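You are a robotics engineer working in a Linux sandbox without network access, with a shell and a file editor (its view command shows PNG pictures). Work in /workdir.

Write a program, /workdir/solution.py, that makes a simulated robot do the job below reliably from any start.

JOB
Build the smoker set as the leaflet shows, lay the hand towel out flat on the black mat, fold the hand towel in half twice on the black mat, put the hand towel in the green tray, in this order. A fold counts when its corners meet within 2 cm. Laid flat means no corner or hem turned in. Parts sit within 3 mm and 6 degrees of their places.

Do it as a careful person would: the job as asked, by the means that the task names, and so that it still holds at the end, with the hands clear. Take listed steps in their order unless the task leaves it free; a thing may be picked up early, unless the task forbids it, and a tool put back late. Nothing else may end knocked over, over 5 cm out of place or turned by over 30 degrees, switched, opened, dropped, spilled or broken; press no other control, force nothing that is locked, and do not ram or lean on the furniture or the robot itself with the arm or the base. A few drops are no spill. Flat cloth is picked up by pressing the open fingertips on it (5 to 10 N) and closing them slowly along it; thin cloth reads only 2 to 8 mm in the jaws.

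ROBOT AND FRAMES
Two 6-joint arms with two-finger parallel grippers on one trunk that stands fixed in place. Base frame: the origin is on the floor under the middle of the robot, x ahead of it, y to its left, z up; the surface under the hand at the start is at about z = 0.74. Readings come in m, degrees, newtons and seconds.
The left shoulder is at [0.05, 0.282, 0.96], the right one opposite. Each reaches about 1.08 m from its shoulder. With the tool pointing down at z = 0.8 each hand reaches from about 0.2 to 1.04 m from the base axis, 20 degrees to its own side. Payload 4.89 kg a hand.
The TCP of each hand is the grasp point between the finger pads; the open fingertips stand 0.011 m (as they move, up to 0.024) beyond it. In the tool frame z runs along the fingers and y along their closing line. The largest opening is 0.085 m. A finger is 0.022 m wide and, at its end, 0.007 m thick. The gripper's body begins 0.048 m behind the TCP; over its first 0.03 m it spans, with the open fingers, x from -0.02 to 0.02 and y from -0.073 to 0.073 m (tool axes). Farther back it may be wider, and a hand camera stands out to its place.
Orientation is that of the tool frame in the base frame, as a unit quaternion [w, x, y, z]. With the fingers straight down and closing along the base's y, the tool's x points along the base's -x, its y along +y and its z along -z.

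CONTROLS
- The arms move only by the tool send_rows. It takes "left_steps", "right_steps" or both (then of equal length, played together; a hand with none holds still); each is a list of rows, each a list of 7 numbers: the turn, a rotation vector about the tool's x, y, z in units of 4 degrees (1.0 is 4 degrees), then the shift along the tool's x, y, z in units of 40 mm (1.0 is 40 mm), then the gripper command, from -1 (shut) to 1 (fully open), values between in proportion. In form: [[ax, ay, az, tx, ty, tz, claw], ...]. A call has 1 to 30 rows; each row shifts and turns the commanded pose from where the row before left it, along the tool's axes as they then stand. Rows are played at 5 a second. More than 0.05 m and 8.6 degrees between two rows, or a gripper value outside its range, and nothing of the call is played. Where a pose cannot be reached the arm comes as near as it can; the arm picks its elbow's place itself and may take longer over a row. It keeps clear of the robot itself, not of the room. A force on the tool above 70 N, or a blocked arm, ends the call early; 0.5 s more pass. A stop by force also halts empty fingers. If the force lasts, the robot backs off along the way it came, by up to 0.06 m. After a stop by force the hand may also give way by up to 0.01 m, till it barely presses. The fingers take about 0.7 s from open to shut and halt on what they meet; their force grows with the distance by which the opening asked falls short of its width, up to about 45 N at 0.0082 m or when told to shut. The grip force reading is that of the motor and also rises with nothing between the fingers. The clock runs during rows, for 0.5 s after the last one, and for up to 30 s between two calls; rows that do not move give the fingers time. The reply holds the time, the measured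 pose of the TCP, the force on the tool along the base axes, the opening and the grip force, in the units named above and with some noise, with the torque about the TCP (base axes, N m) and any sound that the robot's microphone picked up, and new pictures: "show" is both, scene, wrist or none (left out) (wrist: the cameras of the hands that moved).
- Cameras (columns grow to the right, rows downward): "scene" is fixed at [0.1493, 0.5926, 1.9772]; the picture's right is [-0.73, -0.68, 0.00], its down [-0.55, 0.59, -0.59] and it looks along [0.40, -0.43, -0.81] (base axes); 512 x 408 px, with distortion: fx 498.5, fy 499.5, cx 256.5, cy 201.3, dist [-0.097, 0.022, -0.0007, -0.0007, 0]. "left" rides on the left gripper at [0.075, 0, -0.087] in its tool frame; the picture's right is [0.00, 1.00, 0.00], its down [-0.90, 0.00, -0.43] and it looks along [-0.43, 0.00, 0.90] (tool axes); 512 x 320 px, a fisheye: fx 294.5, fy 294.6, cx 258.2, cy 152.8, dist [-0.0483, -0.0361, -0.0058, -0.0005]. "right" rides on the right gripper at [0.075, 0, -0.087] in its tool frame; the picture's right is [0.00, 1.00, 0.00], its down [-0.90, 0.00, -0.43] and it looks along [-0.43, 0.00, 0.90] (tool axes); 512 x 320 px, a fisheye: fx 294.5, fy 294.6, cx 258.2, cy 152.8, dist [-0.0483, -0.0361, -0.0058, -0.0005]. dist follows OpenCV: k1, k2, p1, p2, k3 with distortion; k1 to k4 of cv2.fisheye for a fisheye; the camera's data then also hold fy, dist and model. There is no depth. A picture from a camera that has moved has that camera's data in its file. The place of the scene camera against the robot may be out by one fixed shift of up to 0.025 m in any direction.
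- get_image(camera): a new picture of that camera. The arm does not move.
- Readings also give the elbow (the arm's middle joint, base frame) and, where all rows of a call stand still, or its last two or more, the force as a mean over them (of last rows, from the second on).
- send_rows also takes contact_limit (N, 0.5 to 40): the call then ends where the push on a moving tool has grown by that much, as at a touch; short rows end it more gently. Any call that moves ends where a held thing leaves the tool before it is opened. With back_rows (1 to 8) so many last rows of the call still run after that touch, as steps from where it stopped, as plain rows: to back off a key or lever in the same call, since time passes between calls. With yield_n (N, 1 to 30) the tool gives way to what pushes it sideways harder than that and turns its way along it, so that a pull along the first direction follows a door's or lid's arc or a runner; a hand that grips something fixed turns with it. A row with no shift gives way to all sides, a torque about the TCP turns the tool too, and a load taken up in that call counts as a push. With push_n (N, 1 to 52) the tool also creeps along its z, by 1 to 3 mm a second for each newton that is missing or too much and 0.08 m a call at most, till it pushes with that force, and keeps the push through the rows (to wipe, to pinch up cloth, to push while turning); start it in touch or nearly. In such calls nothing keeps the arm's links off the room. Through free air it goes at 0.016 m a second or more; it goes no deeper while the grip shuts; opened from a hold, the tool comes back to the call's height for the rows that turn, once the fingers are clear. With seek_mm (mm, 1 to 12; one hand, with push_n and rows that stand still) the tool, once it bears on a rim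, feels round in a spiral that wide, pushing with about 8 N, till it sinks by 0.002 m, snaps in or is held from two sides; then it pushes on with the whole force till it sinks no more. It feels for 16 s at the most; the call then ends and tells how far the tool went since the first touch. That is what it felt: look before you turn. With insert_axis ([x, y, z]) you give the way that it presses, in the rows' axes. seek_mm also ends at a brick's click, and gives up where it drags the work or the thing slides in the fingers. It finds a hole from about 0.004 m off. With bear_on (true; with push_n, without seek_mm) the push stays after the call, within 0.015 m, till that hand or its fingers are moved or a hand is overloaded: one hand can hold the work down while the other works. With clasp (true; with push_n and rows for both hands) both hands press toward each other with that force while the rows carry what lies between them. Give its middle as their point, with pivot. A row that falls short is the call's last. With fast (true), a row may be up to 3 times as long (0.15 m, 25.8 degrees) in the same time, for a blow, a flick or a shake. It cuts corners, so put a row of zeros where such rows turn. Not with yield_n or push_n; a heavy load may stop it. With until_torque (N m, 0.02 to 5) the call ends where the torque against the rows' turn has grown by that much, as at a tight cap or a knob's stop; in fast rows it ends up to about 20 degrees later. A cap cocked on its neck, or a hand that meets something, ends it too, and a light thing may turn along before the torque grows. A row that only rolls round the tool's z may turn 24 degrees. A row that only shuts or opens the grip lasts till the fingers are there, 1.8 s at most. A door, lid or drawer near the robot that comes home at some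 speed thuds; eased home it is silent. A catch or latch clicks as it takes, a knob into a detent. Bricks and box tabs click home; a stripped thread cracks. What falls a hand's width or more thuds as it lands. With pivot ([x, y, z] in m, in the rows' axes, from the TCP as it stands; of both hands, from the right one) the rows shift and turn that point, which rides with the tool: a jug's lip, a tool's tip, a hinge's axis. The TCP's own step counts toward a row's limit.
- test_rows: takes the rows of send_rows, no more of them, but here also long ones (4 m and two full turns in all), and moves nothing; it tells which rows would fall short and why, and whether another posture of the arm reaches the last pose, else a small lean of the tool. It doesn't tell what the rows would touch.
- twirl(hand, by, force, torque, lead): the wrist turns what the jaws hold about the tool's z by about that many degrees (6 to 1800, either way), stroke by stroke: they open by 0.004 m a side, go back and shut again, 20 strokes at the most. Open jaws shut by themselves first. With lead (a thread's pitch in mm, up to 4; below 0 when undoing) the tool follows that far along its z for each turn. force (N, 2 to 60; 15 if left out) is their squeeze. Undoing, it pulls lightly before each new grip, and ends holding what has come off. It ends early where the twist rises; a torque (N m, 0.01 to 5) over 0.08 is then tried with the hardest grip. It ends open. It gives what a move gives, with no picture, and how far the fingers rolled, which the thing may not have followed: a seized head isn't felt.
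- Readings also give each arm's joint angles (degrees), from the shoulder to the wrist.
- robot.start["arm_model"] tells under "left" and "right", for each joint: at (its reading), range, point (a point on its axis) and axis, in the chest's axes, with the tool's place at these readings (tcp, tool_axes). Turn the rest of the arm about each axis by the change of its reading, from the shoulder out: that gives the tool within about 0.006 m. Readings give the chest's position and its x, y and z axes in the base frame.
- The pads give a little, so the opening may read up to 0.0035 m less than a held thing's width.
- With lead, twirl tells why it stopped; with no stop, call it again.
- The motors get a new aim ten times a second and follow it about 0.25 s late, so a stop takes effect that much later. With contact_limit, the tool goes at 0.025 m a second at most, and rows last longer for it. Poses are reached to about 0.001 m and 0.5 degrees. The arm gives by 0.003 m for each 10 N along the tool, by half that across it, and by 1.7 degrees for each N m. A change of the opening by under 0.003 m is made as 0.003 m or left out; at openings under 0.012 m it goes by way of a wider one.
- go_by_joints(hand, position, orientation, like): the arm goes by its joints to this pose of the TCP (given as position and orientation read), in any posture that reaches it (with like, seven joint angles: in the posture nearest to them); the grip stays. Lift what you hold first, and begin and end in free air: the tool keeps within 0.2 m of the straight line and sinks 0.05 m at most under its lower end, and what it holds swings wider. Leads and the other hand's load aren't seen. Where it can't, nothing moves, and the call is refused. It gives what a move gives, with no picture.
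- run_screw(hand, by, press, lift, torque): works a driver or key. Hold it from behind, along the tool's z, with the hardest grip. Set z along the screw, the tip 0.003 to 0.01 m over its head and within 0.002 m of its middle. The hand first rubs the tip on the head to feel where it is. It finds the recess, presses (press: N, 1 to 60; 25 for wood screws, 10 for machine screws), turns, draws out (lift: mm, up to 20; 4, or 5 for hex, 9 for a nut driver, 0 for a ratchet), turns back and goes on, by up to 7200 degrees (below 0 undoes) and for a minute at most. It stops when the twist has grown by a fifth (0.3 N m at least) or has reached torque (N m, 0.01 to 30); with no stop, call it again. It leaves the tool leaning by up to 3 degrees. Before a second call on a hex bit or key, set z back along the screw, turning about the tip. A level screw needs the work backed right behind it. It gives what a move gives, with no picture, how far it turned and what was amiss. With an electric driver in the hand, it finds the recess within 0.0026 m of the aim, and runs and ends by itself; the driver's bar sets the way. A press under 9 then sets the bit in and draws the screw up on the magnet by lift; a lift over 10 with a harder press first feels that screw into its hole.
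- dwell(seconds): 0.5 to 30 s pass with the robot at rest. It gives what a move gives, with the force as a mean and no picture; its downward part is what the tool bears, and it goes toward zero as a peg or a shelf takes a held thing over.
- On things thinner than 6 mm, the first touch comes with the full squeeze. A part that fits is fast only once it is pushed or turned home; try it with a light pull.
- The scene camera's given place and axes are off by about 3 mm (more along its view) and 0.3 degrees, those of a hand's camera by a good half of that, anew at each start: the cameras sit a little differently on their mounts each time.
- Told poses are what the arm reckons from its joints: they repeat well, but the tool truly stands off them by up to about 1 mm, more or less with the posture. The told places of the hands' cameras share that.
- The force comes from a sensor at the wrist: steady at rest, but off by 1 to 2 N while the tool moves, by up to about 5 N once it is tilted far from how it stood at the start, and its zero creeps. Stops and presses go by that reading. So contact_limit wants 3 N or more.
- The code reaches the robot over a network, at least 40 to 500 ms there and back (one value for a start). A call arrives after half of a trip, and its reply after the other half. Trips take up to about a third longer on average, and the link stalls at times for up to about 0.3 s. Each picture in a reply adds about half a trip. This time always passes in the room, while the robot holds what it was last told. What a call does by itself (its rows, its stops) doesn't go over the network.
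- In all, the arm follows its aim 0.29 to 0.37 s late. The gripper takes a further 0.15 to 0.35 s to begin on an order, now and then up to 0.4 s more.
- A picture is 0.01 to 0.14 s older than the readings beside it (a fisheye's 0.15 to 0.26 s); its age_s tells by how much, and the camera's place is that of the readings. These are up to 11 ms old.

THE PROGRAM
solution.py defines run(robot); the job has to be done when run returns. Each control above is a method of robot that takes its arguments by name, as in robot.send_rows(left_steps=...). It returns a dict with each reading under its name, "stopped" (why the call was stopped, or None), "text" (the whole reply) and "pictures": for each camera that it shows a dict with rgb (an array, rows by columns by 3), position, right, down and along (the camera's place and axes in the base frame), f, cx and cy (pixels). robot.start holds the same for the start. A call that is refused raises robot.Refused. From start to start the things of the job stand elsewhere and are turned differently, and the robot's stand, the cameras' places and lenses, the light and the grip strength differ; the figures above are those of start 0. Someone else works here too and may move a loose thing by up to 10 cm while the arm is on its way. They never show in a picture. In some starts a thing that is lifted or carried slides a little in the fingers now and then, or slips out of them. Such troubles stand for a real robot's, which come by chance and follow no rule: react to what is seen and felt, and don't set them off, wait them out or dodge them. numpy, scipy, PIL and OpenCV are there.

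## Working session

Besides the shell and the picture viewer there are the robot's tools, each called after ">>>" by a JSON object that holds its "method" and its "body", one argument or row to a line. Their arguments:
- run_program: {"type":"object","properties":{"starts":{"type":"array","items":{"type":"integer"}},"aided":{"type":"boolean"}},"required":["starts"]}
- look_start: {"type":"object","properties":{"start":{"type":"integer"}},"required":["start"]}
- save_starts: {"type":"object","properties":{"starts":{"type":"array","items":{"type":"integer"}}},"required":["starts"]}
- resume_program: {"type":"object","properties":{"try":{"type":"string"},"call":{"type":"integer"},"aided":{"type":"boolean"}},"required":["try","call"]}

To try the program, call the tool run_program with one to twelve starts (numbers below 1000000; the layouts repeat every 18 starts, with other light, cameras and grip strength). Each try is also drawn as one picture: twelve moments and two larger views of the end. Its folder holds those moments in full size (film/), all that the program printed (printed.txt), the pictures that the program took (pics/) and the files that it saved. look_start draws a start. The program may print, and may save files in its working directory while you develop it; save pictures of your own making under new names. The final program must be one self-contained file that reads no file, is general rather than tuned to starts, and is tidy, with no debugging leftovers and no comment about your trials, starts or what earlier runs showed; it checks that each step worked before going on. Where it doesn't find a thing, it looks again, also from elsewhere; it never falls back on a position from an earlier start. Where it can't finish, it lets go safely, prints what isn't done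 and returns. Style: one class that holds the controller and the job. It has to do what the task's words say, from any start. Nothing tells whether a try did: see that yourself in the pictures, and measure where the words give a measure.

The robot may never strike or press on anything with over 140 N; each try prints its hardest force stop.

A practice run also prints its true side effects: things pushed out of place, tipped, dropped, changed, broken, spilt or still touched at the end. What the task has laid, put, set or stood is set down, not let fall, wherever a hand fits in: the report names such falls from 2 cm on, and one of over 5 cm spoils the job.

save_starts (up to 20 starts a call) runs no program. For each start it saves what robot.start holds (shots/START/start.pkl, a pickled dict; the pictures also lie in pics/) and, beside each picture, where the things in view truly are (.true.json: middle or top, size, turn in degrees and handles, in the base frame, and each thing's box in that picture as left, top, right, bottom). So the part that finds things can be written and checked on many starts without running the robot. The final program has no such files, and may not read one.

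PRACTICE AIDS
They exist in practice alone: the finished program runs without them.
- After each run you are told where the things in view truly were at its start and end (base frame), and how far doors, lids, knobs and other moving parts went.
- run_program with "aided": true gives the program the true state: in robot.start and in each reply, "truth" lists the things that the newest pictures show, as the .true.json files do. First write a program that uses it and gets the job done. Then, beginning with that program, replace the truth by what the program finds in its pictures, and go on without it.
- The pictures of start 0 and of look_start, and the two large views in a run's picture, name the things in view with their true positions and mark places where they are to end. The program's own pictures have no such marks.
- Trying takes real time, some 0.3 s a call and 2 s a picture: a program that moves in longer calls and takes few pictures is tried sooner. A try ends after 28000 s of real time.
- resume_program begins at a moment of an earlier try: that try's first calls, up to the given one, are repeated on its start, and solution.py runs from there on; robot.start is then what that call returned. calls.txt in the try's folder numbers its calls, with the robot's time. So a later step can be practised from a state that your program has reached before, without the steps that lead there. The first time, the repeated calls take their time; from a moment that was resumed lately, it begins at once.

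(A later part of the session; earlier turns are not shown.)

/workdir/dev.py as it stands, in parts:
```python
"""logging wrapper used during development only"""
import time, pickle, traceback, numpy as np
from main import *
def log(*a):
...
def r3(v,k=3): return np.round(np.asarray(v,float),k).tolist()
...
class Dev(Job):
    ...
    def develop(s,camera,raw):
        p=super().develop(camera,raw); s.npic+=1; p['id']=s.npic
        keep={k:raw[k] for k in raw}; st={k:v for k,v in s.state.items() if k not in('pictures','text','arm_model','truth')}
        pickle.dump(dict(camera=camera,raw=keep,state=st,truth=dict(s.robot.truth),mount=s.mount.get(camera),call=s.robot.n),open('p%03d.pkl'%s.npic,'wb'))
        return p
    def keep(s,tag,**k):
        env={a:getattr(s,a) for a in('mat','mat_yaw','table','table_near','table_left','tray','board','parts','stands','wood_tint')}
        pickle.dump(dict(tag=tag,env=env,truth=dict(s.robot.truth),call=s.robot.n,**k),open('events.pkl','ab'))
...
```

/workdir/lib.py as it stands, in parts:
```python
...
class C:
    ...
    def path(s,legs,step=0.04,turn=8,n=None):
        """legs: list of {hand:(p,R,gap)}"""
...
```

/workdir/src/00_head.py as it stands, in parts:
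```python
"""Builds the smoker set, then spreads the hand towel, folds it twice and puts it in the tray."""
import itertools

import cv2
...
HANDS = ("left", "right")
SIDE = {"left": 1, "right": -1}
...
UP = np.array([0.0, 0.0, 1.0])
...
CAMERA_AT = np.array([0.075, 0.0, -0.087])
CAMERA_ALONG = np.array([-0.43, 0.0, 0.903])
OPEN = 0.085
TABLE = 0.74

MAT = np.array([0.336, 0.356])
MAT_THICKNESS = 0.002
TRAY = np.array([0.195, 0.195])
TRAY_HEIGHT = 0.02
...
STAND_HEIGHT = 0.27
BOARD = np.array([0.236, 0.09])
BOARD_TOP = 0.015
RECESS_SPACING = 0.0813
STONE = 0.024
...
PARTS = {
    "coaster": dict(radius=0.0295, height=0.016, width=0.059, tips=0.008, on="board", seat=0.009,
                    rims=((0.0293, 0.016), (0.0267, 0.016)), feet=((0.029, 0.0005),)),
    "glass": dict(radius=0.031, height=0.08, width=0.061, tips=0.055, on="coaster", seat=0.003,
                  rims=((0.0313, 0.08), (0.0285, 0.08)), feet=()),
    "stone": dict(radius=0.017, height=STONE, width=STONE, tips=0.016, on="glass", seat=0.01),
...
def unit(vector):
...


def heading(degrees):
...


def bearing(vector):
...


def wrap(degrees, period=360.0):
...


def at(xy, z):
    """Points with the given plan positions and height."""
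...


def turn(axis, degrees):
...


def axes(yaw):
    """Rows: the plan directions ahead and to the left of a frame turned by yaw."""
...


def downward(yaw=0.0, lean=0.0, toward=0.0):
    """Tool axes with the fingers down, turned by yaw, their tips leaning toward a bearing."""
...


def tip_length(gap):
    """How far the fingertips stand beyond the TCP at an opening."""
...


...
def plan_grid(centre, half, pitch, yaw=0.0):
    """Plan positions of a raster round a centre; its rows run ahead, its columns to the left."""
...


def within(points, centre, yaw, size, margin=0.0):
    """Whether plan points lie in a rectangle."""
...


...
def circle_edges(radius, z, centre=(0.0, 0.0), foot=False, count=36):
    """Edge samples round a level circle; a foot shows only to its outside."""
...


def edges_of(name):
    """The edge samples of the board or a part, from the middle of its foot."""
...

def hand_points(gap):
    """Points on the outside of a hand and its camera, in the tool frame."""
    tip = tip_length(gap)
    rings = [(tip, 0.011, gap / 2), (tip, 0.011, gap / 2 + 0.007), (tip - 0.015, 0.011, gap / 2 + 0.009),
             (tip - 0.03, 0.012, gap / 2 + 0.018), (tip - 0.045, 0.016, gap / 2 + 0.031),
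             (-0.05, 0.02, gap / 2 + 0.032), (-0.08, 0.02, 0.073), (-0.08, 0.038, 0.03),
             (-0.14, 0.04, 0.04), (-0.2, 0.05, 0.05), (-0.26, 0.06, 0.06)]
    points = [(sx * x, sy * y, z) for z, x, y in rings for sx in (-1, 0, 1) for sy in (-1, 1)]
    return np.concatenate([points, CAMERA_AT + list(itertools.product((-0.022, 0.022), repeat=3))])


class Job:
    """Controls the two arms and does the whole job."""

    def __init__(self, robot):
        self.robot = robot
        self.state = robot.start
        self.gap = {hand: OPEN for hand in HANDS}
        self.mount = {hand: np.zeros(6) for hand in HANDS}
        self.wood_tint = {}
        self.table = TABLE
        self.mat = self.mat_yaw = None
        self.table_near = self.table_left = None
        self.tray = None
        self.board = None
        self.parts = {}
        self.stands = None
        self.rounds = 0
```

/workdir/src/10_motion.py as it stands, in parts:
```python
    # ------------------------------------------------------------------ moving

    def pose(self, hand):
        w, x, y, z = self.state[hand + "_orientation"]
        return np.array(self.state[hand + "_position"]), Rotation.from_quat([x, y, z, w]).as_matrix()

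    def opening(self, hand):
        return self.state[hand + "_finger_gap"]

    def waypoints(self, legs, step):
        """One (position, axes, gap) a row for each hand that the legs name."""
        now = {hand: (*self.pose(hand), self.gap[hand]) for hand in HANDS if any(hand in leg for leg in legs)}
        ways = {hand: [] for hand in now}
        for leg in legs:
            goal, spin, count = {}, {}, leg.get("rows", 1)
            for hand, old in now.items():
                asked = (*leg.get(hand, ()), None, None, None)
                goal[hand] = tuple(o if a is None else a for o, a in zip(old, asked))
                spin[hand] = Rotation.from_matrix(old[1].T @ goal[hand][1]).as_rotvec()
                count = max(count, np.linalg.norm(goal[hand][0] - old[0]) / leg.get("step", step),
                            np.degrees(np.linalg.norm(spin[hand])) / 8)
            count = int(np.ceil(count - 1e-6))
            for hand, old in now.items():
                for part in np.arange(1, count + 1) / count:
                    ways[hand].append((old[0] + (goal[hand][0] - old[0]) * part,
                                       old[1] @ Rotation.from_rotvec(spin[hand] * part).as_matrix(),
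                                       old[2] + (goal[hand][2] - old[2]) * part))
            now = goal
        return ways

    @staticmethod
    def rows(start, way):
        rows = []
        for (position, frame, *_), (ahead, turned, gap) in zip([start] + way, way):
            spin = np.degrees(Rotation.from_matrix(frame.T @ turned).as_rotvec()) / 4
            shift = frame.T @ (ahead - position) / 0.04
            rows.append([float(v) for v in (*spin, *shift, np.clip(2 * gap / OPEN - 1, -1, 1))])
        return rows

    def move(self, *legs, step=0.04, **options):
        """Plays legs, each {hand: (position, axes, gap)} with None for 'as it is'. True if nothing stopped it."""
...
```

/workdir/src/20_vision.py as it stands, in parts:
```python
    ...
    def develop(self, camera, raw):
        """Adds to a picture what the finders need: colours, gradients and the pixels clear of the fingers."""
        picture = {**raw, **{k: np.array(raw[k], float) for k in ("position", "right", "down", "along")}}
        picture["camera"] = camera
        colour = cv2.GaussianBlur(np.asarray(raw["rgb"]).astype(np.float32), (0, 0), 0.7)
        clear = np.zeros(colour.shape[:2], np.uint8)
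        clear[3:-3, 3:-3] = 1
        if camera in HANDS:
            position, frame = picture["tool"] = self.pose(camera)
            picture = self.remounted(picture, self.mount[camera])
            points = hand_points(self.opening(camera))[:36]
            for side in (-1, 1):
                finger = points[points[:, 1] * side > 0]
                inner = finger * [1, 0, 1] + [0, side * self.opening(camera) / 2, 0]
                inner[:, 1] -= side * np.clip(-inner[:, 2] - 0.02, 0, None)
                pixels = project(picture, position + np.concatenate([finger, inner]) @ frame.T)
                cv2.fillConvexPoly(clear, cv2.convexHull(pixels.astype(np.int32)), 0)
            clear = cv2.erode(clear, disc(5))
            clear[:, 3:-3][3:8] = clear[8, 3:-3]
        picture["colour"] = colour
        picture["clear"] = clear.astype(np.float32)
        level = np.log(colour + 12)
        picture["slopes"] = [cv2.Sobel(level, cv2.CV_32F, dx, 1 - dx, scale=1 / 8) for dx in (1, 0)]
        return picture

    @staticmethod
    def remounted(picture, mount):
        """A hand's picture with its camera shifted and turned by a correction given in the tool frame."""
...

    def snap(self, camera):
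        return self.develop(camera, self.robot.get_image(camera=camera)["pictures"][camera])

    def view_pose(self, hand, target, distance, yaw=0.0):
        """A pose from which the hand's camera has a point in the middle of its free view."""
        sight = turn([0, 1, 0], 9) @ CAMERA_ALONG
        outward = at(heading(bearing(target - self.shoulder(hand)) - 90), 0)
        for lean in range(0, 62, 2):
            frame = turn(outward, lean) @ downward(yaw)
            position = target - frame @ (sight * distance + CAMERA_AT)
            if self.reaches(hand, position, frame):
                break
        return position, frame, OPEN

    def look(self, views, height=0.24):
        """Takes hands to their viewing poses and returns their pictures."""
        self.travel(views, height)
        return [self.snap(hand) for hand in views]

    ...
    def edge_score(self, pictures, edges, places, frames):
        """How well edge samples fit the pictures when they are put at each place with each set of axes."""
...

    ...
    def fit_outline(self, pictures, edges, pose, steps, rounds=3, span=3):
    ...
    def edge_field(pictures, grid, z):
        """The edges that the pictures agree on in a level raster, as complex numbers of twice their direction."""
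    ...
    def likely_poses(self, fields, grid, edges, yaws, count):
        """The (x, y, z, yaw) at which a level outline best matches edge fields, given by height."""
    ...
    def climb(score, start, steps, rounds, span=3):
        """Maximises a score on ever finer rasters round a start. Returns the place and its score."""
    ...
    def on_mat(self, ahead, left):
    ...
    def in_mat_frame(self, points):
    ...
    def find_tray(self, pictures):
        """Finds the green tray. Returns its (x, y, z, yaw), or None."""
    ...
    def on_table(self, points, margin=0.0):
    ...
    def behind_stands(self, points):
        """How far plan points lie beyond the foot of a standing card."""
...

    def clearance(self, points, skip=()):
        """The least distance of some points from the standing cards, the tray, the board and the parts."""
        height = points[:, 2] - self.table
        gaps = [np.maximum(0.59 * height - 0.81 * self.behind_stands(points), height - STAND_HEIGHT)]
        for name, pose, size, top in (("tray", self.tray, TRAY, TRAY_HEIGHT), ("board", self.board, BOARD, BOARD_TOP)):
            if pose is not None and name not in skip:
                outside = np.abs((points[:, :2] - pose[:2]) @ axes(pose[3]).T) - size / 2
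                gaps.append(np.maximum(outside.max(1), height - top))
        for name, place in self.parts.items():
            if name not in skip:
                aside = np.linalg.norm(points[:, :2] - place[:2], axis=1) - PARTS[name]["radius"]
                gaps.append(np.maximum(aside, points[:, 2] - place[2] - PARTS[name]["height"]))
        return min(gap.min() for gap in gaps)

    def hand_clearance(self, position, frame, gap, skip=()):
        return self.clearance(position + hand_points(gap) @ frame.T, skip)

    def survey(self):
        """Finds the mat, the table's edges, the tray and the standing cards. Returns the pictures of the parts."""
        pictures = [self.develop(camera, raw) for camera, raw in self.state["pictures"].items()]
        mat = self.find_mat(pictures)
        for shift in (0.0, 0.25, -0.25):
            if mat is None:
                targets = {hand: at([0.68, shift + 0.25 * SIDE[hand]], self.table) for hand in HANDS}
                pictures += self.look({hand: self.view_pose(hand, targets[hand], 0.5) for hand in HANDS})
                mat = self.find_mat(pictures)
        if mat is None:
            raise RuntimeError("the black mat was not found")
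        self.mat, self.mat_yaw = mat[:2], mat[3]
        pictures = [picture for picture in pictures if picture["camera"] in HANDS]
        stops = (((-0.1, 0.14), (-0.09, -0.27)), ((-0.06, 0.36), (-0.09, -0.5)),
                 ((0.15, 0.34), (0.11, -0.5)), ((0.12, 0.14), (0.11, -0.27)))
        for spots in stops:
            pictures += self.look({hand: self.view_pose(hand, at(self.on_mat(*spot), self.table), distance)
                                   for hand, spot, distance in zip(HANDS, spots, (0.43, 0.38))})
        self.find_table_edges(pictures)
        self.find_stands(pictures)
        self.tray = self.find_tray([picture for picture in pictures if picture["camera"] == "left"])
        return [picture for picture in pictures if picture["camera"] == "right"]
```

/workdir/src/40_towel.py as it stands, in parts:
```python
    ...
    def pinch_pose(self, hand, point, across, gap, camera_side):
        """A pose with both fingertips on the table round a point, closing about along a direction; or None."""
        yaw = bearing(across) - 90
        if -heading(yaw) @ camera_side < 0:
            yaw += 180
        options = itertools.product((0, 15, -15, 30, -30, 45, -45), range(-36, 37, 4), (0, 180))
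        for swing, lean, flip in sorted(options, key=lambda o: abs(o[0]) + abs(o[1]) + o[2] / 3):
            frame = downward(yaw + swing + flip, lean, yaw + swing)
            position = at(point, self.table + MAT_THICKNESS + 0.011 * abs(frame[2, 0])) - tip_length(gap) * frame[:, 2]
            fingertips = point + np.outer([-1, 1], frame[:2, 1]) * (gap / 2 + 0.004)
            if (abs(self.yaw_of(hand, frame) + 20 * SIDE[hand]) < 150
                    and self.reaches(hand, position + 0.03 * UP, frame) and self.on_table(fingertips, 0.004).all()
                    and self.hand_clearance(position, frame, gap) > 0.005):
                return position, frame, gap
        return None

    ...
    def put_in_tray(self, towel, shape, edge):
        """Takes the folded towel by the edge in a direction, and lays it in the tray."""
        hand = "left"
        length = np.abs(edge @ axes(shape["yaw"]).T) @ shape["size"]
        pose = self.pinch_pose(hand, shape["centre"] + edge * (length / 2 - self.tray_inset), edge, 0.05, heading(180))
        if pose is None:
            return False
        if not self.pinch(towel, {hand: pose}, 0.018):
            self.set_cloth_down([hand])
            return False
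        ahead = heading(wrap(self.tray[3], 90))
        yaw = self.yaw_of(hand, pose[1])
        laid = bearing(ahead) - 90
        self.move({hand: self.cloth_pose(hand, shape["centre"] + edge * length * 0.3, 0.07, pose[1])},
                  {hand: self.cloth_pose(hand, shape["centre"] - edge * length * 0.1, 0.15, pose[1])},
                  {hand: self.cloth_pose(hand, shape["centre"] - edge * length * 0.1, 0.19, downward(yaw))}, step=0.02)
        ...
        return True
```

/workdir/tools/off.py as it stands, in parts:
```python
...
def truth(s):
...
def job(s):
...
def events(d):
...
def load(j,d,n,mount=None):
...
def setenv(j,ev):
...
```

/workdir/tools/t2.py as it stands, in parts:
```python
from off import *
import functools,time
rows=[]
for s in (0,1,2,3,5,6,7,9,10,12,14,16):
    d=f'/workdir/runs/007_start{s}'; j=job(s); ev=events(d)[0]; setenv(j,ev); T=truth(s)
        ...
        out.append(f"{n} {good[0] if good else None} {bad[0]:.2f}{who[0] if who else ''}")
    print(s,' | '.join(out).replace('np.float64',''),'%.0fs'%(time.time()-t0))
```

```bash
cd /workdir && python3 - <<'EOF'
h=open('src/00_head.py').read()
h=h.replace("import itertools\n","import functools\nimport itertools\n")
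h=h.replace("RECESS_SPACING = 0.0813","RECESS_SPACING = 0.0811")
h=h.replace("tips=0.008, on=\"board\", seat=0.009","tips=0.0105, on=\"board\", seat=0.008").replace('seat=0.009','seat=0.008')
a=h.index('def hand_points'); b=h.index('class Job')
h=h[:a]+'''def finger_points(gap):
    """Points on the outside of the fingers, in the tool frame."""
    tip = tip_length(gap)
    levels = [(tip, 0.011, gap / 2), (tip, 0.011, gap / 2 + 0.007), (tip - 0.015, 0.011, gap / 2 + 0.009),
              (tip - 0.03, 0.012, gap / 2 + 0.018), (tip - 0.045, 0.016, gap / 2 + 0.031),
              (-0.05, 0.02, gap / 2 + 0.032)]
    return np.array([(sx * x, sy * y, z) for z, x, y in levels for sx in (-1, 0, 1) for sy in (-1, 1)])


def hand_points(gap):
    """Points on the outside of a hand and its camera, in the tool frame."""
    knuckles = list(itertools.product((-0.02, 0.02), (-0.073, -0.035, 0, 0.035, 0.073), (-0.05, -0.08)))
    body = [circle_edges(radius, z, count=12)[:, 0] for radius, z in ((0.04, -0.08), (0.04, -0.14), (0.05, -0.2), (0.06, -0.26))]
    camera = CAMERA_AT + list(itertools.product((-0.022, 0.022), (-0.022, 0, 0.022), (-0.022, 0.022)))
    return np.concatenate([finger_points(gap), knuckles, *body, camera])


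'''+h[b:]
h=h.replace('''        self.tray = None
        self.board = None
        self.parts = {}
''','''        self.places = {}
        self.load = np.zeros((0, 3))
''')
open('src/00_head.py','w').write(h)

open('src/10_motion.py','w').write('''    # ------------------------------------------------------------------ moving

    def pose(self, hand):
        w, x, y, z = self.state[hand + "_orientation"]
        return np.array(self.state[hand + "_position"]), Rotation.from_quat([x, y, z, w]).as_matrix()

    def opening(self, hand):
        return self.state[hand + "_finger_gap"]

    @staticmethod
    def shoulder(hand):
        return np.array([0.06, 0.42 * SIDE[hand], 0.96])

    def posture(self, hand, position, frame):
        """For a pose of the tool, how far upper arm and forearm must stretch, and the last joint's angle."""
        wrist = position - 0.242 * frame[:, 2] - self.shoulder(hand)
        swing = bearing(wrist) + SIDE[hand] * np.degrees(np.arcsin(min(1, 0.133 / np.hypot(*wrist[:2]))))
        across = at(heading(swing + 90), 0)
        wrist = wrist - 0.1 * unit(np.cross(frame[:, 2], across))
        return np.linalg.norm(wrist - across * (wrist @ across)), bearing((across @ frame[:, 1], -across @ frame[:, 0]))

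    def reaches(self, hand, position, frame, *_):
        """Whether the arm gets to a pose with some bend left in its elbow and some turn in its wrist."""
        stretch, roll = self.posture(hand, position, frame)
        return stretch < FULL_STRETCH and abs(roll) < FULL_ROLL

    def within_reach(self, hand, point, frame, beyond=0.0):
        """The pose with a point so far along the fingers, leaned outward and rolled back as little as the arm needs."""
        outward = at(heading(bearing(point - self.shoulder(hand)) - 90), 0)
        for lean in range(0, 62, 2):
            leaned = turn(outward, lean) @ frame
            position = point - beyond * leaned[:, 2]
            stretch, roll = self.posture(hand, position, leaned)
            if stretch < FULL_STRETCH:
                break
        return position, leaned @ turn(UP, roll - np.clip(roll, -FULL_ROLL, FULL_ROLL))

    def turning(self, hand, start, goal):
        """The tilt and the roll from one pose to another; the roll goes the way round that the wrist's range allows."""
        relative = start[1].T @ goal[1]
        tilt = Rotation.align_vectors([relative[:, 2]], [UP])[0]
        roll = bearing(tilt.inv().apply(relative[:, 0]))
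        expected = self.posture(hand, *start[:2])[1] - self.posture(hand, *goal[:2])[1]
        return tilt.as_rotvec(), expected + wrap(roll - expected)

    def waypoints(self, legs, step, starts=None):
        """One (position, axes, gap) a row for each hand that the legs name."""
        hands = [hand for hand in HANDS if any(hand in leg for leg in legs)]
        now = {hand: (*(starts[hand] if starts else self.pose(hand)), self.gap[hand]) for hand in hands}
        ways = {hand: [] for hand in hands}
        for leg in legs:
            goal, turns, count = {}, {}, leg.get("rows", 1)
            for hand, old in now.items():
                asked = (*leg.get(hand, ()), None, None, None)
                goal[hand] = tuple(o if a is None else a for o, a in zip(old, asked))
                tilt, roll = turns[hand] = self.turning(hand, old, goal[hand])
                count = max(count, np.linalg.norm(goal[hand][0] - old[0]) / leg.get("step", step),
                            np.hypot(np.degrees(np.linalg.norm(tilt)), roll) / 8)
            count = int(np.ceil(count - 1e-6))
            for hand, old in now.items():
                tilt, roll = turns[hand]
                for part in np.arange(1, count + 1) / count:
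                    ways[hand].append((old[0] + (goal[hand][0] - old[0]) * part,
                                       old[1] @ Rotation.from_rotvec(tilt * part).as_matrix() @ turn(UP, roll * part),
                                       old[2] + (goal[hand][2] - old[2]) * part))
            now = goal
        return ways

    @staticmethod
    def rows(start, way):
        rows = []
        for (position, frame, *_), (ahead, turned, gap) in zip([start] + way, way):
            spin = np.degrees(Rotation.from_matrix(frame.T @ turned).as_rotvec()) / 4
            shift = frame.T @ (ahead - position) / 0.04
            rows.append([float(v) for v in (*spin, *shift, np.clip(2 * gap / OPEN - 1, -1, 1))])
        return rows

    def move(self, *legs, step=0.04, **options):
        """Plays legs, each {hand: (position, axes, gap)} with None for 'as it is'. True if the hands got there."""
        ways = self.waypoints(legs, step)
        rows = {hand: self.rows(self.pose(hand), way) for hand, way in ways.items()}
        count = len(next(iter(ways.values())))
        for first in range(0, count, 30):
            steps = {hand + "_steps": rows[hand][first:first + 30] for hand in ways}
            self.state = self.robot.send_rows(**steps, **options)
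            aims = {hand: way[:first + 30][-1] for hand, way in ways.items()}
            self.gap.update({hand: aim[2] for hand, aim in aims.items()})
            if self.state["stopped"] or any(np.linalg.norm(aim[0] - self.pose(hand)[0]) > 0.025 for hand, aim in aims.items()):
                return False
        return True

    def travel(self, goals, height=0.24, step=0.04, rests=1):
        """Takes hands to {hand: (position, axes, gap)}: up, across at the least clear level over a height, and down."""
        for level in self.table + np.arange(height, 0.38, 0.015):
            rise, cross = {}, {}
            for hand, (position, frame, *gap) in goals.items():
                start, held = self.pose(hand)
                rise[hand] = self.within_reach(hand, at(start, max(start[2], level)), held)
                cross[hand] = (*self.within_reach(hand, at(position, max(position[2], level)), frame), *gap)
            ways = self.waypoints([cross], 0.02, rise).values()
            if all(self.hand_clearance(*pose) > 0.012 for way in ways for pose in way):
                break
        return self.move(rise, cross, goals, {"rows": rests}, step=step)

    @staticmethod
    def yaw_of(frame):
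        """The turn of a downward tool about the vertical."""
        upright = Rotation.align_vectors([-UP], [frame[:, 2]])[0].as_matrix() @ frame
        return bearing(-upright[:, 0])

    def rest(self, *hands):
        """Parks hands high at their own sides, out of the other's way."""
        goals = {hand: (np.array([0.5, SIDE[hand] * max(0.42, SIDE[hand] * self.mat[1] + 0.4), self.table + 0.3]),
                        downward(), OPEN) for hand in hands}
        goals = {hand: goal for hand, goal in goals.items() if np.linalg.norm(goal[0] - self.pose(hand)[0]) > 0.02}
        if goals:
            self.travel(goals)

''')
h=open('src/00_head.py').read()
h=h.replace("OPEN = 0.085\n","OPEN = 0.085\nFULL_STRETCH = 0.8\nFULL_ROLL = 168\n")
open('src/00_head.py','w').write(h)

v=open('src/20_vision.py').read()
v=v.replace("hand_points(self.opening(camera))[:36]","finger_points(self.opening(camera))")
v=v.replace('''            if self.reaches(hand, position, frame):
                break
        return position, frame, OPEN''','''            if self.posture(hand, position, frame)[0] < FULL_STRETCH:
                break
        return position, frame, OPEN''')
v=v.replace('''        self.travel(views, height)
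''','''        self.travel(views, height, rests=2)
''')
a=v.index('    def clearance'); b=v.index('    def survey')
v=v[:a]+'''    def clearance(self, points, skip=()):
        """The least distance of some points from the standing cards, the tray, the board and the parts."""
        gaps = [np.ones(1)]
        if self.stands is not None:
            height = points[:, 2] - self.table
            gaps.append(np.maximum(0.59 * height - 0.81 * self.behind_stands(points), height - STAND_HEIGHT))
        for name, place in self.places.items():
            if name not in skip:
                gaps.append(np.maximum(self.beside(points, name), points[:, 2] - place[2] - height_of(name)))
        return min(gap.min() for gap in gaps)

    def beside(self, points, name):
        """How far plan points lie outside the tray, the board or a part."""
        place = self.places[name]
        local = (np.asarray(points)[..., :2] - place[:2]) @ axes(place[3]).T
        if name in PARTS:
            return np.linalg.norm(local, axis=-1) - PARTS[name]["radius"]
        return (np.abs(local) - (TRAY if name == "tray" else BOARD) / 2).max(-1)

    def hand_clearance(self, position, frame, gap, skip=()):
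        return self.clearance(position + np.concatenate([hand_points(gap), self.load]) @ frame.T, skip)

'''+v[b:]
v=v.replace('''        self.tray = self.find_tray([picture for picture in pictures if picture["camera"] == "left"])
        return [picture for picture in pictures if picture["camera"] == "right"]''','''        tray = self.find_tray([picture for picture in pictures if picture["camera"] == "left"])
        if tray is not None:
            self.places["tray"] = tray
        self.find_things([picture for picture in pictures if picture["camera"] == "right"], ["board", *PARTS])''')
v=v.replace("Finds the mat, the table's edges, the tray and the standing cards. Returns the pictures of the parts.","Finds the mat, the table's edges, the standing cards, the tray, the board and the parts.")
open('src/20_vision.py','w').write(v)
h=open('src/00_head.py').read()
h=h.replace('''def finger_points''','''def height_of(name):
    return {"tray": TRAY_HEIGHT, "board": BOARD_TOP}.get(name) or PARTS[name]["height"]


def finger_points''')
open('src/00_head.py','w').write(h)

t=open('src/40_towel.py').read()
t=t.replace('''        for name, place in self.parts.items():
            pale &= np.linalg.norm(grid - place[:2], axis=-1) > PARTS[name]["radius"] + 0.01
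        if self.board is not None:
            pale &= ~within(grid, self.board[:2], self.board[3], BOARD, 0.004)
''','''        for name in self.places.keys() - {"tray"}:
            pale &= self.beside(grid, name) > 0.004
''')
t=t.replace('''            if (abs(self.yaw_of(hand, frame) + 20 * SIDE[hand]) < 150
                    and self.reaches(''','''            if (self.reaches(''')
t=t.replace("self.yaw_of(hand, ","self.yaw_of(").replace("self.tray[",'self.places["tray"][')
open('src/40_towel.py','w').write(t)

open('src/30_parts.py','w').write('''
    # ------------------------------------------------------------------ finding the board and the parts

    def ground(self, name, place):
        """The height of a loose thing's middle: on the table, on the mat, or half on each."""
        inside = -(np.abs(self.in_mat_frame(place)) - MAT / 2).max()
        reach = BOARD[0] / 2 if name == "board" else 0.7 * PARTS[name]["radius"]
        if inside < -reach:
            return self.table
        return self.table + MAT_THICKNESS * min(1.0, reach / max(reach - inside, 1e-6))

    def find_things(self, pictures, names):
        """Searches the table for the board or loose parts, the most distinct first, and notes those it finds."""
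        grid = plan_grid(self.on_mat(0.06, -0.33), (0.3, 0.47), 0.0015)
        fields = functools.lru_cache(None)(lambda z: self.edge_field(pictures, grid, self.table + z))
        self.places = {name: place for name, place in self.places.items() if name not in names}
        for name in ("board", "glass", "top", "dish", "coaster", "tin", "basket", "lid", "stone"):
            if name in names:
                edges, period = edges_of(name), {"board": 180, "stone": 90}.get(name, 0)
                yaws = np.arange(0, period, 3.0 if name == "board" else 10.0) if period else [0.0]
                fits = [self.fit_outline(pictures, edges, pose, (0.001, 0.001, 0, 1.5 * bool(period)), 3, 2)
                        for pose in self.likely_poses(fields, grid, edges, yaws, 16)
                        if self.on_table(pose) and self.clearance(pose[None, :3]) > 0.008]
                pose, score = max(fits, key=lambda fit: fit[1], default=(None, 0))
                if score > 0.33:
                    self.places[name] = np.array([*pose[:2], self.ground(name, pose), pose[3]])

    def search(self, names):
        """Looks over the parts' side of the table again for things that aren't where they were."""
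        for near, far in ((-0.09, 0.11), (-0.02, 0.18)):
            spots = ((near, -0.27), (near, -0.5), (far, -0.5), (far, -0.27), (far - 0.1, -0.06))
            pictures = [self.look({"right": self.view_pose("right", at(self.on_mat(*spot), self.table), 0.36)})[0]
                        for spot in spots]
            self.find_things(pictures, names)
            if all(name in self.places for name in names):
                return

    def close_look(self, target, yaw=0.0, distance=0.17):
        """The right hand's picture of a point, from as near and from as near that yaw as there is room."""
        options = itertools.product((0, 0.03, 0.06, 0.1, 0.15, 0.2), (0, 30, -30, 60, -60, 90, -90))
        for farther, swing in sorted(options, key=lambda option: option[0] + abs(option[1]) / 1500):
            pose = self.view_pose("right", target, distance + farther, yaw + swing)
            if self.reaches("right", *pose) and self.hand_clearance(*pose) > 0.015:
                break
        return self.look({"right": pose}, 0.125)[0]

    def measure(self, name, picture, span=5):
        """Fits a thing closely round the place it is thought to have. True, and the place noted, if it is there."""
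        steps = (0.0012, 0.0012, 0, {"board": 0.6, "stone": 3}.get(name, 0))
        place, score = self.fit_outline([picture], edges_of(name), self.places[name], steps, 1, span)
        place, score = self.fit_outline([picture], edges_of(name), place, np.divide(steps, 2), 3, 2)
        if score > 0.33:
            self.places[name] = place
        return score > 0.33

    def top_of(self, name):
        return self.places[name][:3] + height_of(name) * UP

    def calibrate(self):
        """Looks at the board with the wrist turned three ways and corrects the right camera's place on its hand."""
        frames, fits = [], []
        for yaw in (-60, 20, 100):
            picture = self.close_look(self.top_of("board"), yaw, 0.2)
            if not self.measure("board", picture, 6):
                return False
            frames.append(picture["tool"][1])
            fits.append(self.fit_outline([picture], edges_of("board"), self.places["board"], (5e-4, 5e-4, 1e-3, 0.2), 4, 2)[0])
        height = self.places["board"][2]
        system = np.concatenate([np.c_[np.eye(3)[:, :2], -frame] for frame in frames] + [0.05 * np.eye(5)[2:]])
        values = np.concatenate([fit[:3] - height * UP for fit in fits] + [np.zeros(3)])
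        solution = np.linalg.lstsq(system, values, rcond=None)[0]
        if np.abs(system @ solution - values).max() > 0.002:
            return False
        self.mount["right"] += solution[2:]
        self.places["board"] = np.array([*solution[:2], height, np.median([fit[3] for fit in fits])])
        return True

    # ------------------------------------------------------------------ building the smoker set

    def seat_of(self, name):
        """Where a part's foot belongs, as (x, y, z, yaw); the tin goes to the robot's right, the dish to its left."""
        board = self.places["board"]
        along = {"tin": 1, "dish": -1}.get(name, 0) * RECESS_SPACING
        yaw = wrap(board[3] + 90, 180) - 90
        under = self.places[PARTS[name]["on"]]
        return np.array([*(under[:2] + along * heading(yaw)), under[2] + PARTS[name]["seat"], yaw])

    @staticmethod
    def grip_position(name, place, frame):
        """Where the TCP is when the fingers hold a part that stands at a place."""
        part = PARTS[name]
        tips = place[:3] + (part["tips"] + 0.011 * abs(frame[2, 0])) * UP
        return tips - tip_length(part["width"]) * frame[:, 2]

    def roomiest_grip(self, name, place, lean, gap, skip):
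        """Of the grips on a part at a place, the tool's axes that leave most room, and that room."""
        yaws = place[3] + np.arange(0, 360, 90) if name == "stone" else np.arange(0, 360, 10)
        best = (-1.0, None)
        for yaw in yaws:
            frame = downward(yaw, lean, yaw)
            position = self.grip_position(name, place, frame)
            if self.reaches("right", position, frame) and self.reaches("right", position + 0.05 * UP, frame):
                room = min(self.hand_clearance(position + rise * UP, frame, gap, skip) for rise in (0, 0.025, 0.05))
                room = min(room, 0.02) - abs(self.posture("right", position, frame)[1]) / 30000
                best = max(best, (room, frame), key=lambda option: option[0])
        return best

    def plan_grip(self, name):
        """The tool's axes for taking a part and for setting it down, leaned alike and as little as can be."""
        width, seat = PARTS[name]["width"], self.seat_of(name)
        under = [name, "board"] if name in ("tin", "dish") else [name, "board", "coaster", "glass", "top", "basket"]
        plans = []
        for lean in (0, 6, -6, 12, -12, 18, 24, 30):
            take = self.roomiest_grip(name, self.places[name], lean, min(width + 0.018, OPEN), [name])
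            leave = self.roomiest_grip(name, seat, lean, width + 0.012, under)
            plans.append((min(take[0], leave[0]), take[1], leave[1]))
            if plans[-1][0] > 0.004:
                break
        room, *frames = max(plans, key=lambda plan: plan[0])
        if room < -0.004:
            raise RuntimeError(f"there is no room to handle the {name}")
        return frames

    def take(self, name, frame):
        """Grips a part and lifts it a little. Returns its foot and axes in the tool frame, or None."""
        part, place = PARTS[name], self.places[name]
        position, gap = self.grip_position(name, place, frame), min(part["width"] + 0.018, OPEN)
        above = position + (part["height"] - part["tips"] + 0.008) * UP
        self.travel({"right": (above, frame, gap)}, above[2] - self.table + 0.01)
        if self.move({"right": (position, frame)}, step=0.005, contact_limit=5):
            self.move({"right": (position, frame, 0.0), "rows": 4}, {"rows": 3})
        if self.gap["right"] > 0 or abs(self.opening("right") - part["width"]) > 0.0045:
            self.move({"right": (None, None, gap), "rows": 3}, {"rows": 2}, {"right": (above + 0.02 * UP,)}, step=0.015)
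            return None
        position, frame = self.pose("right")
        del self.places[name]
        return frame.T @ (place[:3] - position) * [1, 0, 1], frame.T @ turn(UP, self.yaw_of(frame))

    def holds(self, name):
        return self.gap["right"] == 0 and abs(self.opening("right") - PARTS[name]["width"]) < 0.006

    def refit_held(self, name, foot, upright, picture):
        """Where a held part now is in the tool frame, for it may have slid or swung between the fingers."""
        position, frame = picture["tool"]
        top = foot + upright[:, 2] * PARTS[name]["height"]

        def placed(changes):
            frames = Rotation.from_rotvec(np.radians(changes[:, 2:]) * [0, 1, 0]).as_matrix() @ upright
            return top + changes[:, [0, 2, 1]] * [1, 0, 1] - frames[:, :, 2] * PARTS[name]["height"], frames

        def score(changes):
            feet, frames = placed(changes)
            return self.edge_score([picture], edges_of(name), position + feet @ frame.T, frame @ frames)

        change, value = self.climb(score, (0, 0, 0), (0.001, 0.001, 2.5), 1, 7)
        change, value = self.climb(score, change, (0.0005, 0.0005, 1.25), 3, 2)
        unchanged = self.climb(score, (0, 0, 0), (0.0002, 0.0002, 0), 1, 3)[1]
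        self.note("HELD", name, change * [1000, 1000, 1], value, unchanged)
        if value < max(0.25, unchanged + 0.06):
            return foot, upright
        return tuple(result[0] for result in placed(change[None]))

    def set_in(self, name, foot, upright, yaw):
        """Carries a held part over its seat and lowers it until it stands there. True if it went in."""
        part, seat = PARTS[name], self.seat_of(name)
        rim = max(self.top_of(part["on"])[2], self.top_of("basket")[2] if name == "lid" else 0) - seat[2]

        def holding(rise, aside=(0, 0)):
            frame = turn(UP, yaw) @ upright.T
            return {"right": (seat[:3] + at(aside, rise) - frame @ foot, frame)}

        self.load = foot + circle_edges(part["radius"], 0, count=8)[:, 0] @ upright.T
        loose = max(self.top_of(other)[2] for other in self.places if other == "board" or self.places[other][2] < self.table + 0.004)
        self.move({"right": (self.pose("right")[0] + 0.012 * UP,)}, step=0.006)
        self.travel(holding(rim + 0.014), loose + 0.012 - self.table - (upright.T @ foot)[2], 0.025, 2)
        self.load = self.load[:0]
        if not self.holds(name):
            return False
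        foot, upright = self.refit_held(name, foot, upright, self.snap("right"))
        for aside in [(0, 0)] + [0.0013 * heading(angle) for angle in range(0, 360, 90)]:
            self.move(holding(rim + 0.004, aside), {"rows": 1}, step=0.005)
            self.move(holding(rim + 0.003, aside), holding(-0.006, aside), step=0.002, contact_limit=4)
            position, frame = self.pose("right")
            depth = (position + frame @ foot)[2] - seat[2]
            self.note("DEPTH", name, aside, depth * 1000, rim * 1000, self.state["right_wrist_force"], self.state["right_wrist_torque"])
            if depth < rim - 0.004:
                break
        self.places[name] = np.array([*seat[:2], seat[2] + depth * (name != "stone"), seat[3]])
        if name == "stone":
            self.move({"right": (position + 0.004 * UP,)})
        gap = self.opening("right") + (0.0045 if name == "stone" else 0.013)
        position = self.pose("right")[0]
        self.move({"right": (None, None, gap), "rows": 3}, {"rows": 3},
                  {"right": (position + (part["height"] - part["tips"] + 0.012 + 0.03 * (name == "stone")) * UP,)}, step=0.008)
        return True

    def note(self, *_):
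        pass

    def place_part(self, name):
        """Finds a part, takes it, sets it in its place and looks at it there."""
        loose = list(PARTS)[list(PARTS).index(name):]
        for _ in range(4):
            if name not in self.places:
                self.search(loose)
            if name not in self.places:
                break
            take, leave = self.plan_grip(name)
            if not self.measure(name, self.close_look(self.top_of(name), self.yaw_of(take))):
                del self.places[name]
                continue
            if name == "stone":
                take, leave = self.plan_grip(name)
            held = self.take(name, take)
            if held is not None and self.set_in(name, *held, self.yaw_of(leave)):
                picture = self.close_look(self.top_of("glass" if name == "stone" else name), 0)
                self.measure(name, picture)
                if name == "stone":
                    self.measure("glass", picture)
                self.measure("board", picture, 2)
                return
        raise RuntimeError(f"the {name} could not be set in its place")

    def build_smoker(self):
        self.rest("left")
        for _ in range(4):
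            if "board" in self.places and self.calibrate():
                break
            self.search(["board", *PARTS])
        else:
            raise RuntimeError("the slate board was not found")
        for name in PARTS:
            self.place_part(name)

''')
h=open('src/00_head.py').read()
h=h.replace("self.mount = {hand: np.zeros(6)","self.mount = {hand: np.zeros(3)")
open('src/00_head.py','w').write(h)
v=open('src/20_vision.py').read()
v=v.replace('''            picture = self.remounted(picture, self.mount[camera])
''','''            picture["position"] += frame @ self.mount[camera]
''')
a=v.index('    @staticmethod\n    def remounted'); b=v.index('    def snap')
v=v[:a]+v[b:]
open('src/20_vision.py','w').write(v)
d=open('dev.py').read()
d=d.replace("'tray','board','parts',","'places',").replace("env={a:getattr(s,a)","env={a:copy.deepcopy(getattr(s,a))").replace("import time,","import copy, time,")
d=d.replace("mount=s.mount.get(camera),","mount=s.mount.get(camera),places=copy.deepcopy(s.places),")
d+='''    def note(s,*a):
        log(*[x if isinstance(x,str) else r3(x,2) for x in a])
    def true(s,name):
        t=s.robot.truth.get(FULL[name]); return t and (t['centre'][:2],t['foot_top_z'][0],t['yaw'],t['tilt'])
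    def measure(s,name,picture,span=5):
        before=s.places[name].copy(); r=super().measure(name,picture,span)
        q,v=s.fit_outline([picture],edges_of(name),s.places[name],(0.0005,0.0005,0.001,0),3,2)
        log('MEASURE',name,'pic',picture['id'],r,r3(s.places[name],4),'moved',r3((s.places[name]-before)[:2]*1000,1),'free',r3((q-s.places[name])[:3]*1000,1),'%.2f'%v,'TRUE',s.true(name)); return r
    def calibrate(s):
        r=super().calibrate(); log('CAL',r,r3(s.mount['right']*1000,2),r3(s.places['board'],4)); return r
    def find_things(s,pictures,names):
        super().find_things(pictures,names); log('FOUND',[p['id'] for p in pictures],{n:r3(s.places[n]) if n in s.places else None for n in names})
    def plan_grip(s,name):
        r=super().plan_grip(name); log('PLAN',name,[(round(s.yaw_of(f)),r3(f[2,0],2)) for f in r]); return r
    def refit_held(s,name,foot,upright,picture):
        s.keep('held',name=name,foot=foot,upright=upright,pic=picture['id']); log('HELDPIC',picture['id'],s.true(name)); return super().refit_held(name,foot,upright,picture)
FULL={'coaster':'copper coaster','glass':'small whisky glass','stone':'grey chilling stone','top':'oak smoker top','basket':'steel chip basket','lid':'walnut smoker lid','tin':'red oak chip tin','dish':'blue almond dish','board':'slate serving board'}
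'''
open('dev.py','w').write(d)
EOF
./build.sh
cat > solution.py <<'EOF'
import sys; sys.path.insert(0,'/workdir')
from dev import *
def run(robot):
    j=Dev(robot)
    try:
        j.survey(); j.keep('survey')
        j.build_smoker()
        j.rest('right')
    except Exception:
        log(traceback.format_exc()); print(traceback.format_exc()[-300:])
EOF
cat > tools/dry.py <<'EOF'
"""kinematic dry run with a fake robot: replays stored survey, then fakes measurements"""
from off import *
import dev,os,time
os.chdir('/tmp')
class Fake:
    Refused=Exception
    def __init__(s,start): s.start=start; s.st={k:v for k,v in start.items() if k!='pictures'}; s.t=0
    def send_rows(s,**k):
        st=dict(s.st); st['stopped']=None
        for h in HANDS:
            if h+'_steps' in k:
                w,x,y,z=st[h+'_orientation']; R=Rotation.from_quat([x,y,z,w]); p=np.array(st[h+'_position'])
                for r in k[h+'_steps']:
                    assert np.linalg.norm(r[:3])*4<=8.6 and np.linalg.norm(r[3:6])*0.04<=0.05,r
                    p=p+R.apply(np.array(r[3:6])*0.04); R=R*Rotation.from_rotvec(np.radians(np.array(r[:3])*4))
                    a,b=s.j.posture(h,p,R.as_matrix())
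                    if a>0.812 or abs(b)>174: print('LIMIT',h,p,a,b)
                x,y,z,w=R.as_quat(); st[h+'_orientation']=[w,x,y,z]; st[h+'_position']=p; st[h+'_finger_gap']=max((r[6]+1)/2*OPEN,s.width if r[6]==-1 else 0); n=len(k[h+'_steps'])
        s.t+=n*0.2+0.8; s.st=st; return st
class J(Job):
    def snap(s,c): return {'tool':s.pose(c)}
    def measure(s,*a): return True
    def calibrate(s):
        for yaw in(-60,20,100): p=s.close_look(s.top_of('board'),yaw,0.2); print(round(s.yaw_of(p['tool'][1])),round(p['tool'][0][2]-0.74,2),end=' | ')
        return True
    def refit_held(s,n,f,u,p): return f,u
    def plan_grip(s,name):
        r=super().plan_grip(name); s.robot.width=PARTS[name]['width']; print(name,[(round(s.yaw_of(f)),round(np.degrees(f[2,0]))) for f in r],end=' '); return r
for s in (0,1,2,3,5,6,7,9,10,12,14,16):
    d=f'/workdir/runs/007_start{s}'; j0=job(s); f=Fake(j0.state); j=J(f); f.j=j; ev=events(d)[0]; setenv(j,ev); j.mount={h:np.zeros(3) for h in HANDS}
    P=[load(j,d,n,np.zeros(3)) for n in (5,7,9,11)]; f.st=j.state; t0=time.time()
    j.find_things(P,['board',*PARTS]); T=truth(s)
    print('\n',s,[round(1000*np.linalg.norm(j.places[n][:2]-T[FULL[n]]['centre'][:2])) if n in j.places else None for n in FULL])
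    j.build_smoker(); print('sim',round(f.t),'cpu',round(time.time()-t0))
EOF
cd tools && python3 dry.py 2>&1 | sed 's/np.float64//g' | cut -c1-600
```

```text
 0 [2, 2, 2, 2, 2, 1, 4, 3, 2]
-60 0.12 | 20 0.12 | 100 0.12 | coaster [(10, 0), (0, 0)] glass [(0, 0), (0, 0)] stone [(-9, 0), (-9, 0)] stone [(-9, 0), (-9, 0)] top [(-10, 0), (0, 0)] basket [(10, 0), (0, 0)] lid [(10, 0), (0, 0)] tin [(-30, 0), (60, 0)] dish [(-20, 0), (-80, 0)] sim 215 cpu 4

 1 [4, 2, 3, 3, 3, 3, 3, 3, None]
Traceback (most recent call last):
  File "/workdir/tools/dry.py", line 34, in <module>
    j.build_smoker(); print('sim',round(f.t),'cpu',round(time.time()-t0))
    ~~~~~~~~~~~~~~^^
  File "/workdir/main.py", line 853, in build_smoker
    self.search(["board", *PARTS])
    ~~~~~~~~~~~^^^^^^^^^^^^^^^^^^^
  File "/workdir/main.py", line 658, in search
    self.find_things(pictures, names)
    ~~~~~~~~~~~~~~~~^^^^^^^^^^^^^^^^^
  File "/workdir/main.py", line 646, in find_things
    for pose in self.likely_poses(fields, grid, edges, yaws, 16)
                ~~~~~~~~~~~~~~~~~^^^^^^^^^^^^^^^^^^^^^^^^^^^^^^^
  File "/workdir/main.py", line 438, in likely_poses
    match += cv2.filter2D(part(fields(z)).astype(np.float32), -1, part(kernel).astype(np.float32),
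                               ~~~~~~^^^
  File "/workdir/main.py", line 639, in <lambda>
    fields = functools.lru_cache(None)(lambda z: self.edge_field(pictures, grid, self.table + z))
                                                 ~~~~~~~~~~~~~~~^^^^^^^^^^^^^^^^^^^^^^^^^^^^^^^^
  File "/workdir/main.py", line 417, in edge_field
    pixels = project(picture, at(grid, z))
  File "/workdir/main.py", line 98, in project
    offset = np.asarray(points, float) - picture["position"]
                                         ~~~~~~~^^^^^^^^^^^^
KeyError: 'position'
```

```bash
cd /workdir/tools; cat > t5.py <<'EOF'
from off import *
import functools
for s in (1,3,9):
    d=f'/workdir/runs/007_start{s}'; j=job(s); ev=events(d)[0]; setenv(j,ev); T=truth(s)
    P=[load(j,d,n,np.zeros(3)) for n in (5,7,9,11)]
    grid=plan_grid(j.on_mat(0.06,-0.33),(0.3,0.47),0.0015)
    fields=functools.lru_cache(None)(lambda z:j.edge_field(P,grid,j.table+z))
    e=edges_of('board')
    for p in j.likely_poses(fields,grid,e,np.arange(0,180,3.),3): print(s,p,j.on_table(p),j.clearance(p[None,:3]),j.fit_outline(P,e,p,(0.001,0.001,0,1.5),3,2))
    print(np.round(j.stands[0][::10],2),np.round(j.stands[1][::10],2),j.table_near,j.table_left)
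EOF
python3 t5.py
```

```text
1 [ 0.71636796 -0.29251103  0.74       90.        ] True -0.02799639448145655 (array([ 0.71661796, -0.29226103,  0.74      , 90.        ]), np.float64(0.4916523257683102))
1 [ 0.63686796 -0.22801103  0.74       12.        ] True 0.030372071401373345 (array([ 0.63686796, -0.22601103,  0.74      , 10.125     ]), np.float64(0.21390878663112622))
1 [ 0.48836796 -0.47101103  0.74       75.        ] True 1.0 (array([ 0.49011796, -0.47101103,  0.74      , 76.5       ]), np.float64(0.20333487303678746))
[-1.   -0.96 -0.92 -0.88 -0.84 -0.8  -0.76 -0.72 -0.68 -0.64 -0.6  -0.56
 -0.52 -0.48 -0.44 -0.4  -0.36 -0.32 -0.28 -0.24 -0.2  -0.16 -0.12 -0.08
 -0.04  0.    0.04  0.08  0.12  0.16  0.2   0.24  0.28  0.32  0.36  0.4
  0.44  0.48  0.52  0.56  0.6 ] [0.15 0.15 0.15 0.15 0.15 0.15 0.15 0.15 0.15 0.15 0.15 9.   9.   9.
 0.07 0.08 0.08 0.07 0.07 0.08 0.17 0.17 0.17 0.17 0.17 0.17 0.17 0.17
 0.17 0.36 9.   9.   9.   9.   9.   9.   9.   9.   9.   9.   9.  ] -0.202 0.4760000000000002
3 [ 0.71505954 -0.24025866  0.74       90.        ] True -0.023905174902362582 (array([ 0.71580954, -0.23925866,  0.74      , 90.        ]), np.float64(0.5040179400378404))
3 [ 0.66705954 -0.38575866  0.74       54.        ] True 1.0 (array([ 0.66755954, -0.38550866,  0.74      , 53.625     ]), np.float64(0.19880197026179747))
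3 [ 0.71805954 -0.15025866  0.74       90.        ] True -0.022777066523655926 (array([ 0.71830954, -0.15025866,  0.74      , 87.75      ]), np.float64(0.17331633330900803))
[-1.   -0.96 -0.92 -0.88 -0.84 -0.8  -0.76 -0.72 -0.68 -0.64 -0.6  -0.56
 -0.52 -0.48 -0.44 -0.4  -0.36 -0.32 -0.28 -0.24 -0.2  -0.16 -0.12 -0.08
 -0.04  0.    0.04  0.08  0.12  0.16  0.2   0.24  0.28  0.32  0.36  0.4
  0.44  0.48  0.52  0.56  0.6 ] [0.24 0.24 0.2  0.16 0.16 0.15 0.16 0.16 0.15 0.15 0.15 9.   9.   9.
 0.09 0.09 0.09 0.09 0.09 0.09 0.18 0.18 0.18 0.18 0.18 0.18 0.18 0.18
 0.18 0.37 9.   9.   9.   9.   9.   9.   9.   9.   9.   9.   9.  ] -0.196 0.4760000000000002
9 [ 0.81355954 -0.29075866  0.74       90.        ] True -0.02228522116605982 (array([ 0.81380954, -0.29100866,  0.74      , 90.        ]), np.float64(0.5417684320348166))
9 [ 0.59005954 -0.32525866  0.74       72.        ] True 0.16186612283325616 (array([ 0.59105954, -0.32575866,  0.74      , 72.75      ]), np.float64(0.18234981270226805))
9 [ 0.60655954 -0.25175866  0.74       81.        ] True 0.14228101967669088 (array([ 0.60680954, -0.25200866,  0.74      , 81.        ]), np.float64(0.1746046616155351))
[-1.   -0.96 -0.92 -0.88 -0.84 -0.8  -0.76 -0.72 -0.68 -0.64 -0.6  -0.56
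 -0.52 -0.48 -0.44 -0.4  -0.36 -0.32 -0.28 -0.24 -0.2  -0.16 -0.12 -0.08
 -0.04  0.    0.04  0.08  0.12  0.16  0.2   0.24  0.28  0.32  0.36  0.4
  0.44  0.48  0.52  0.56  0.6 ] [0.23 0.23 0.2  0.15 0.15 0.15 0.15 0.15 0.15 0.15 0.15 9.   9.   9.
 0.09 0.09 0.08 0.08 0.08 0.08 0.17 0.17 0.17 0.17 0.17 0.17 0.17 0.17
 0.17 0.37 9.   9.   9.   9.   9.   9.   9.   9.   9.   9.   9.  ] -0.196 0.4760000000000002
```

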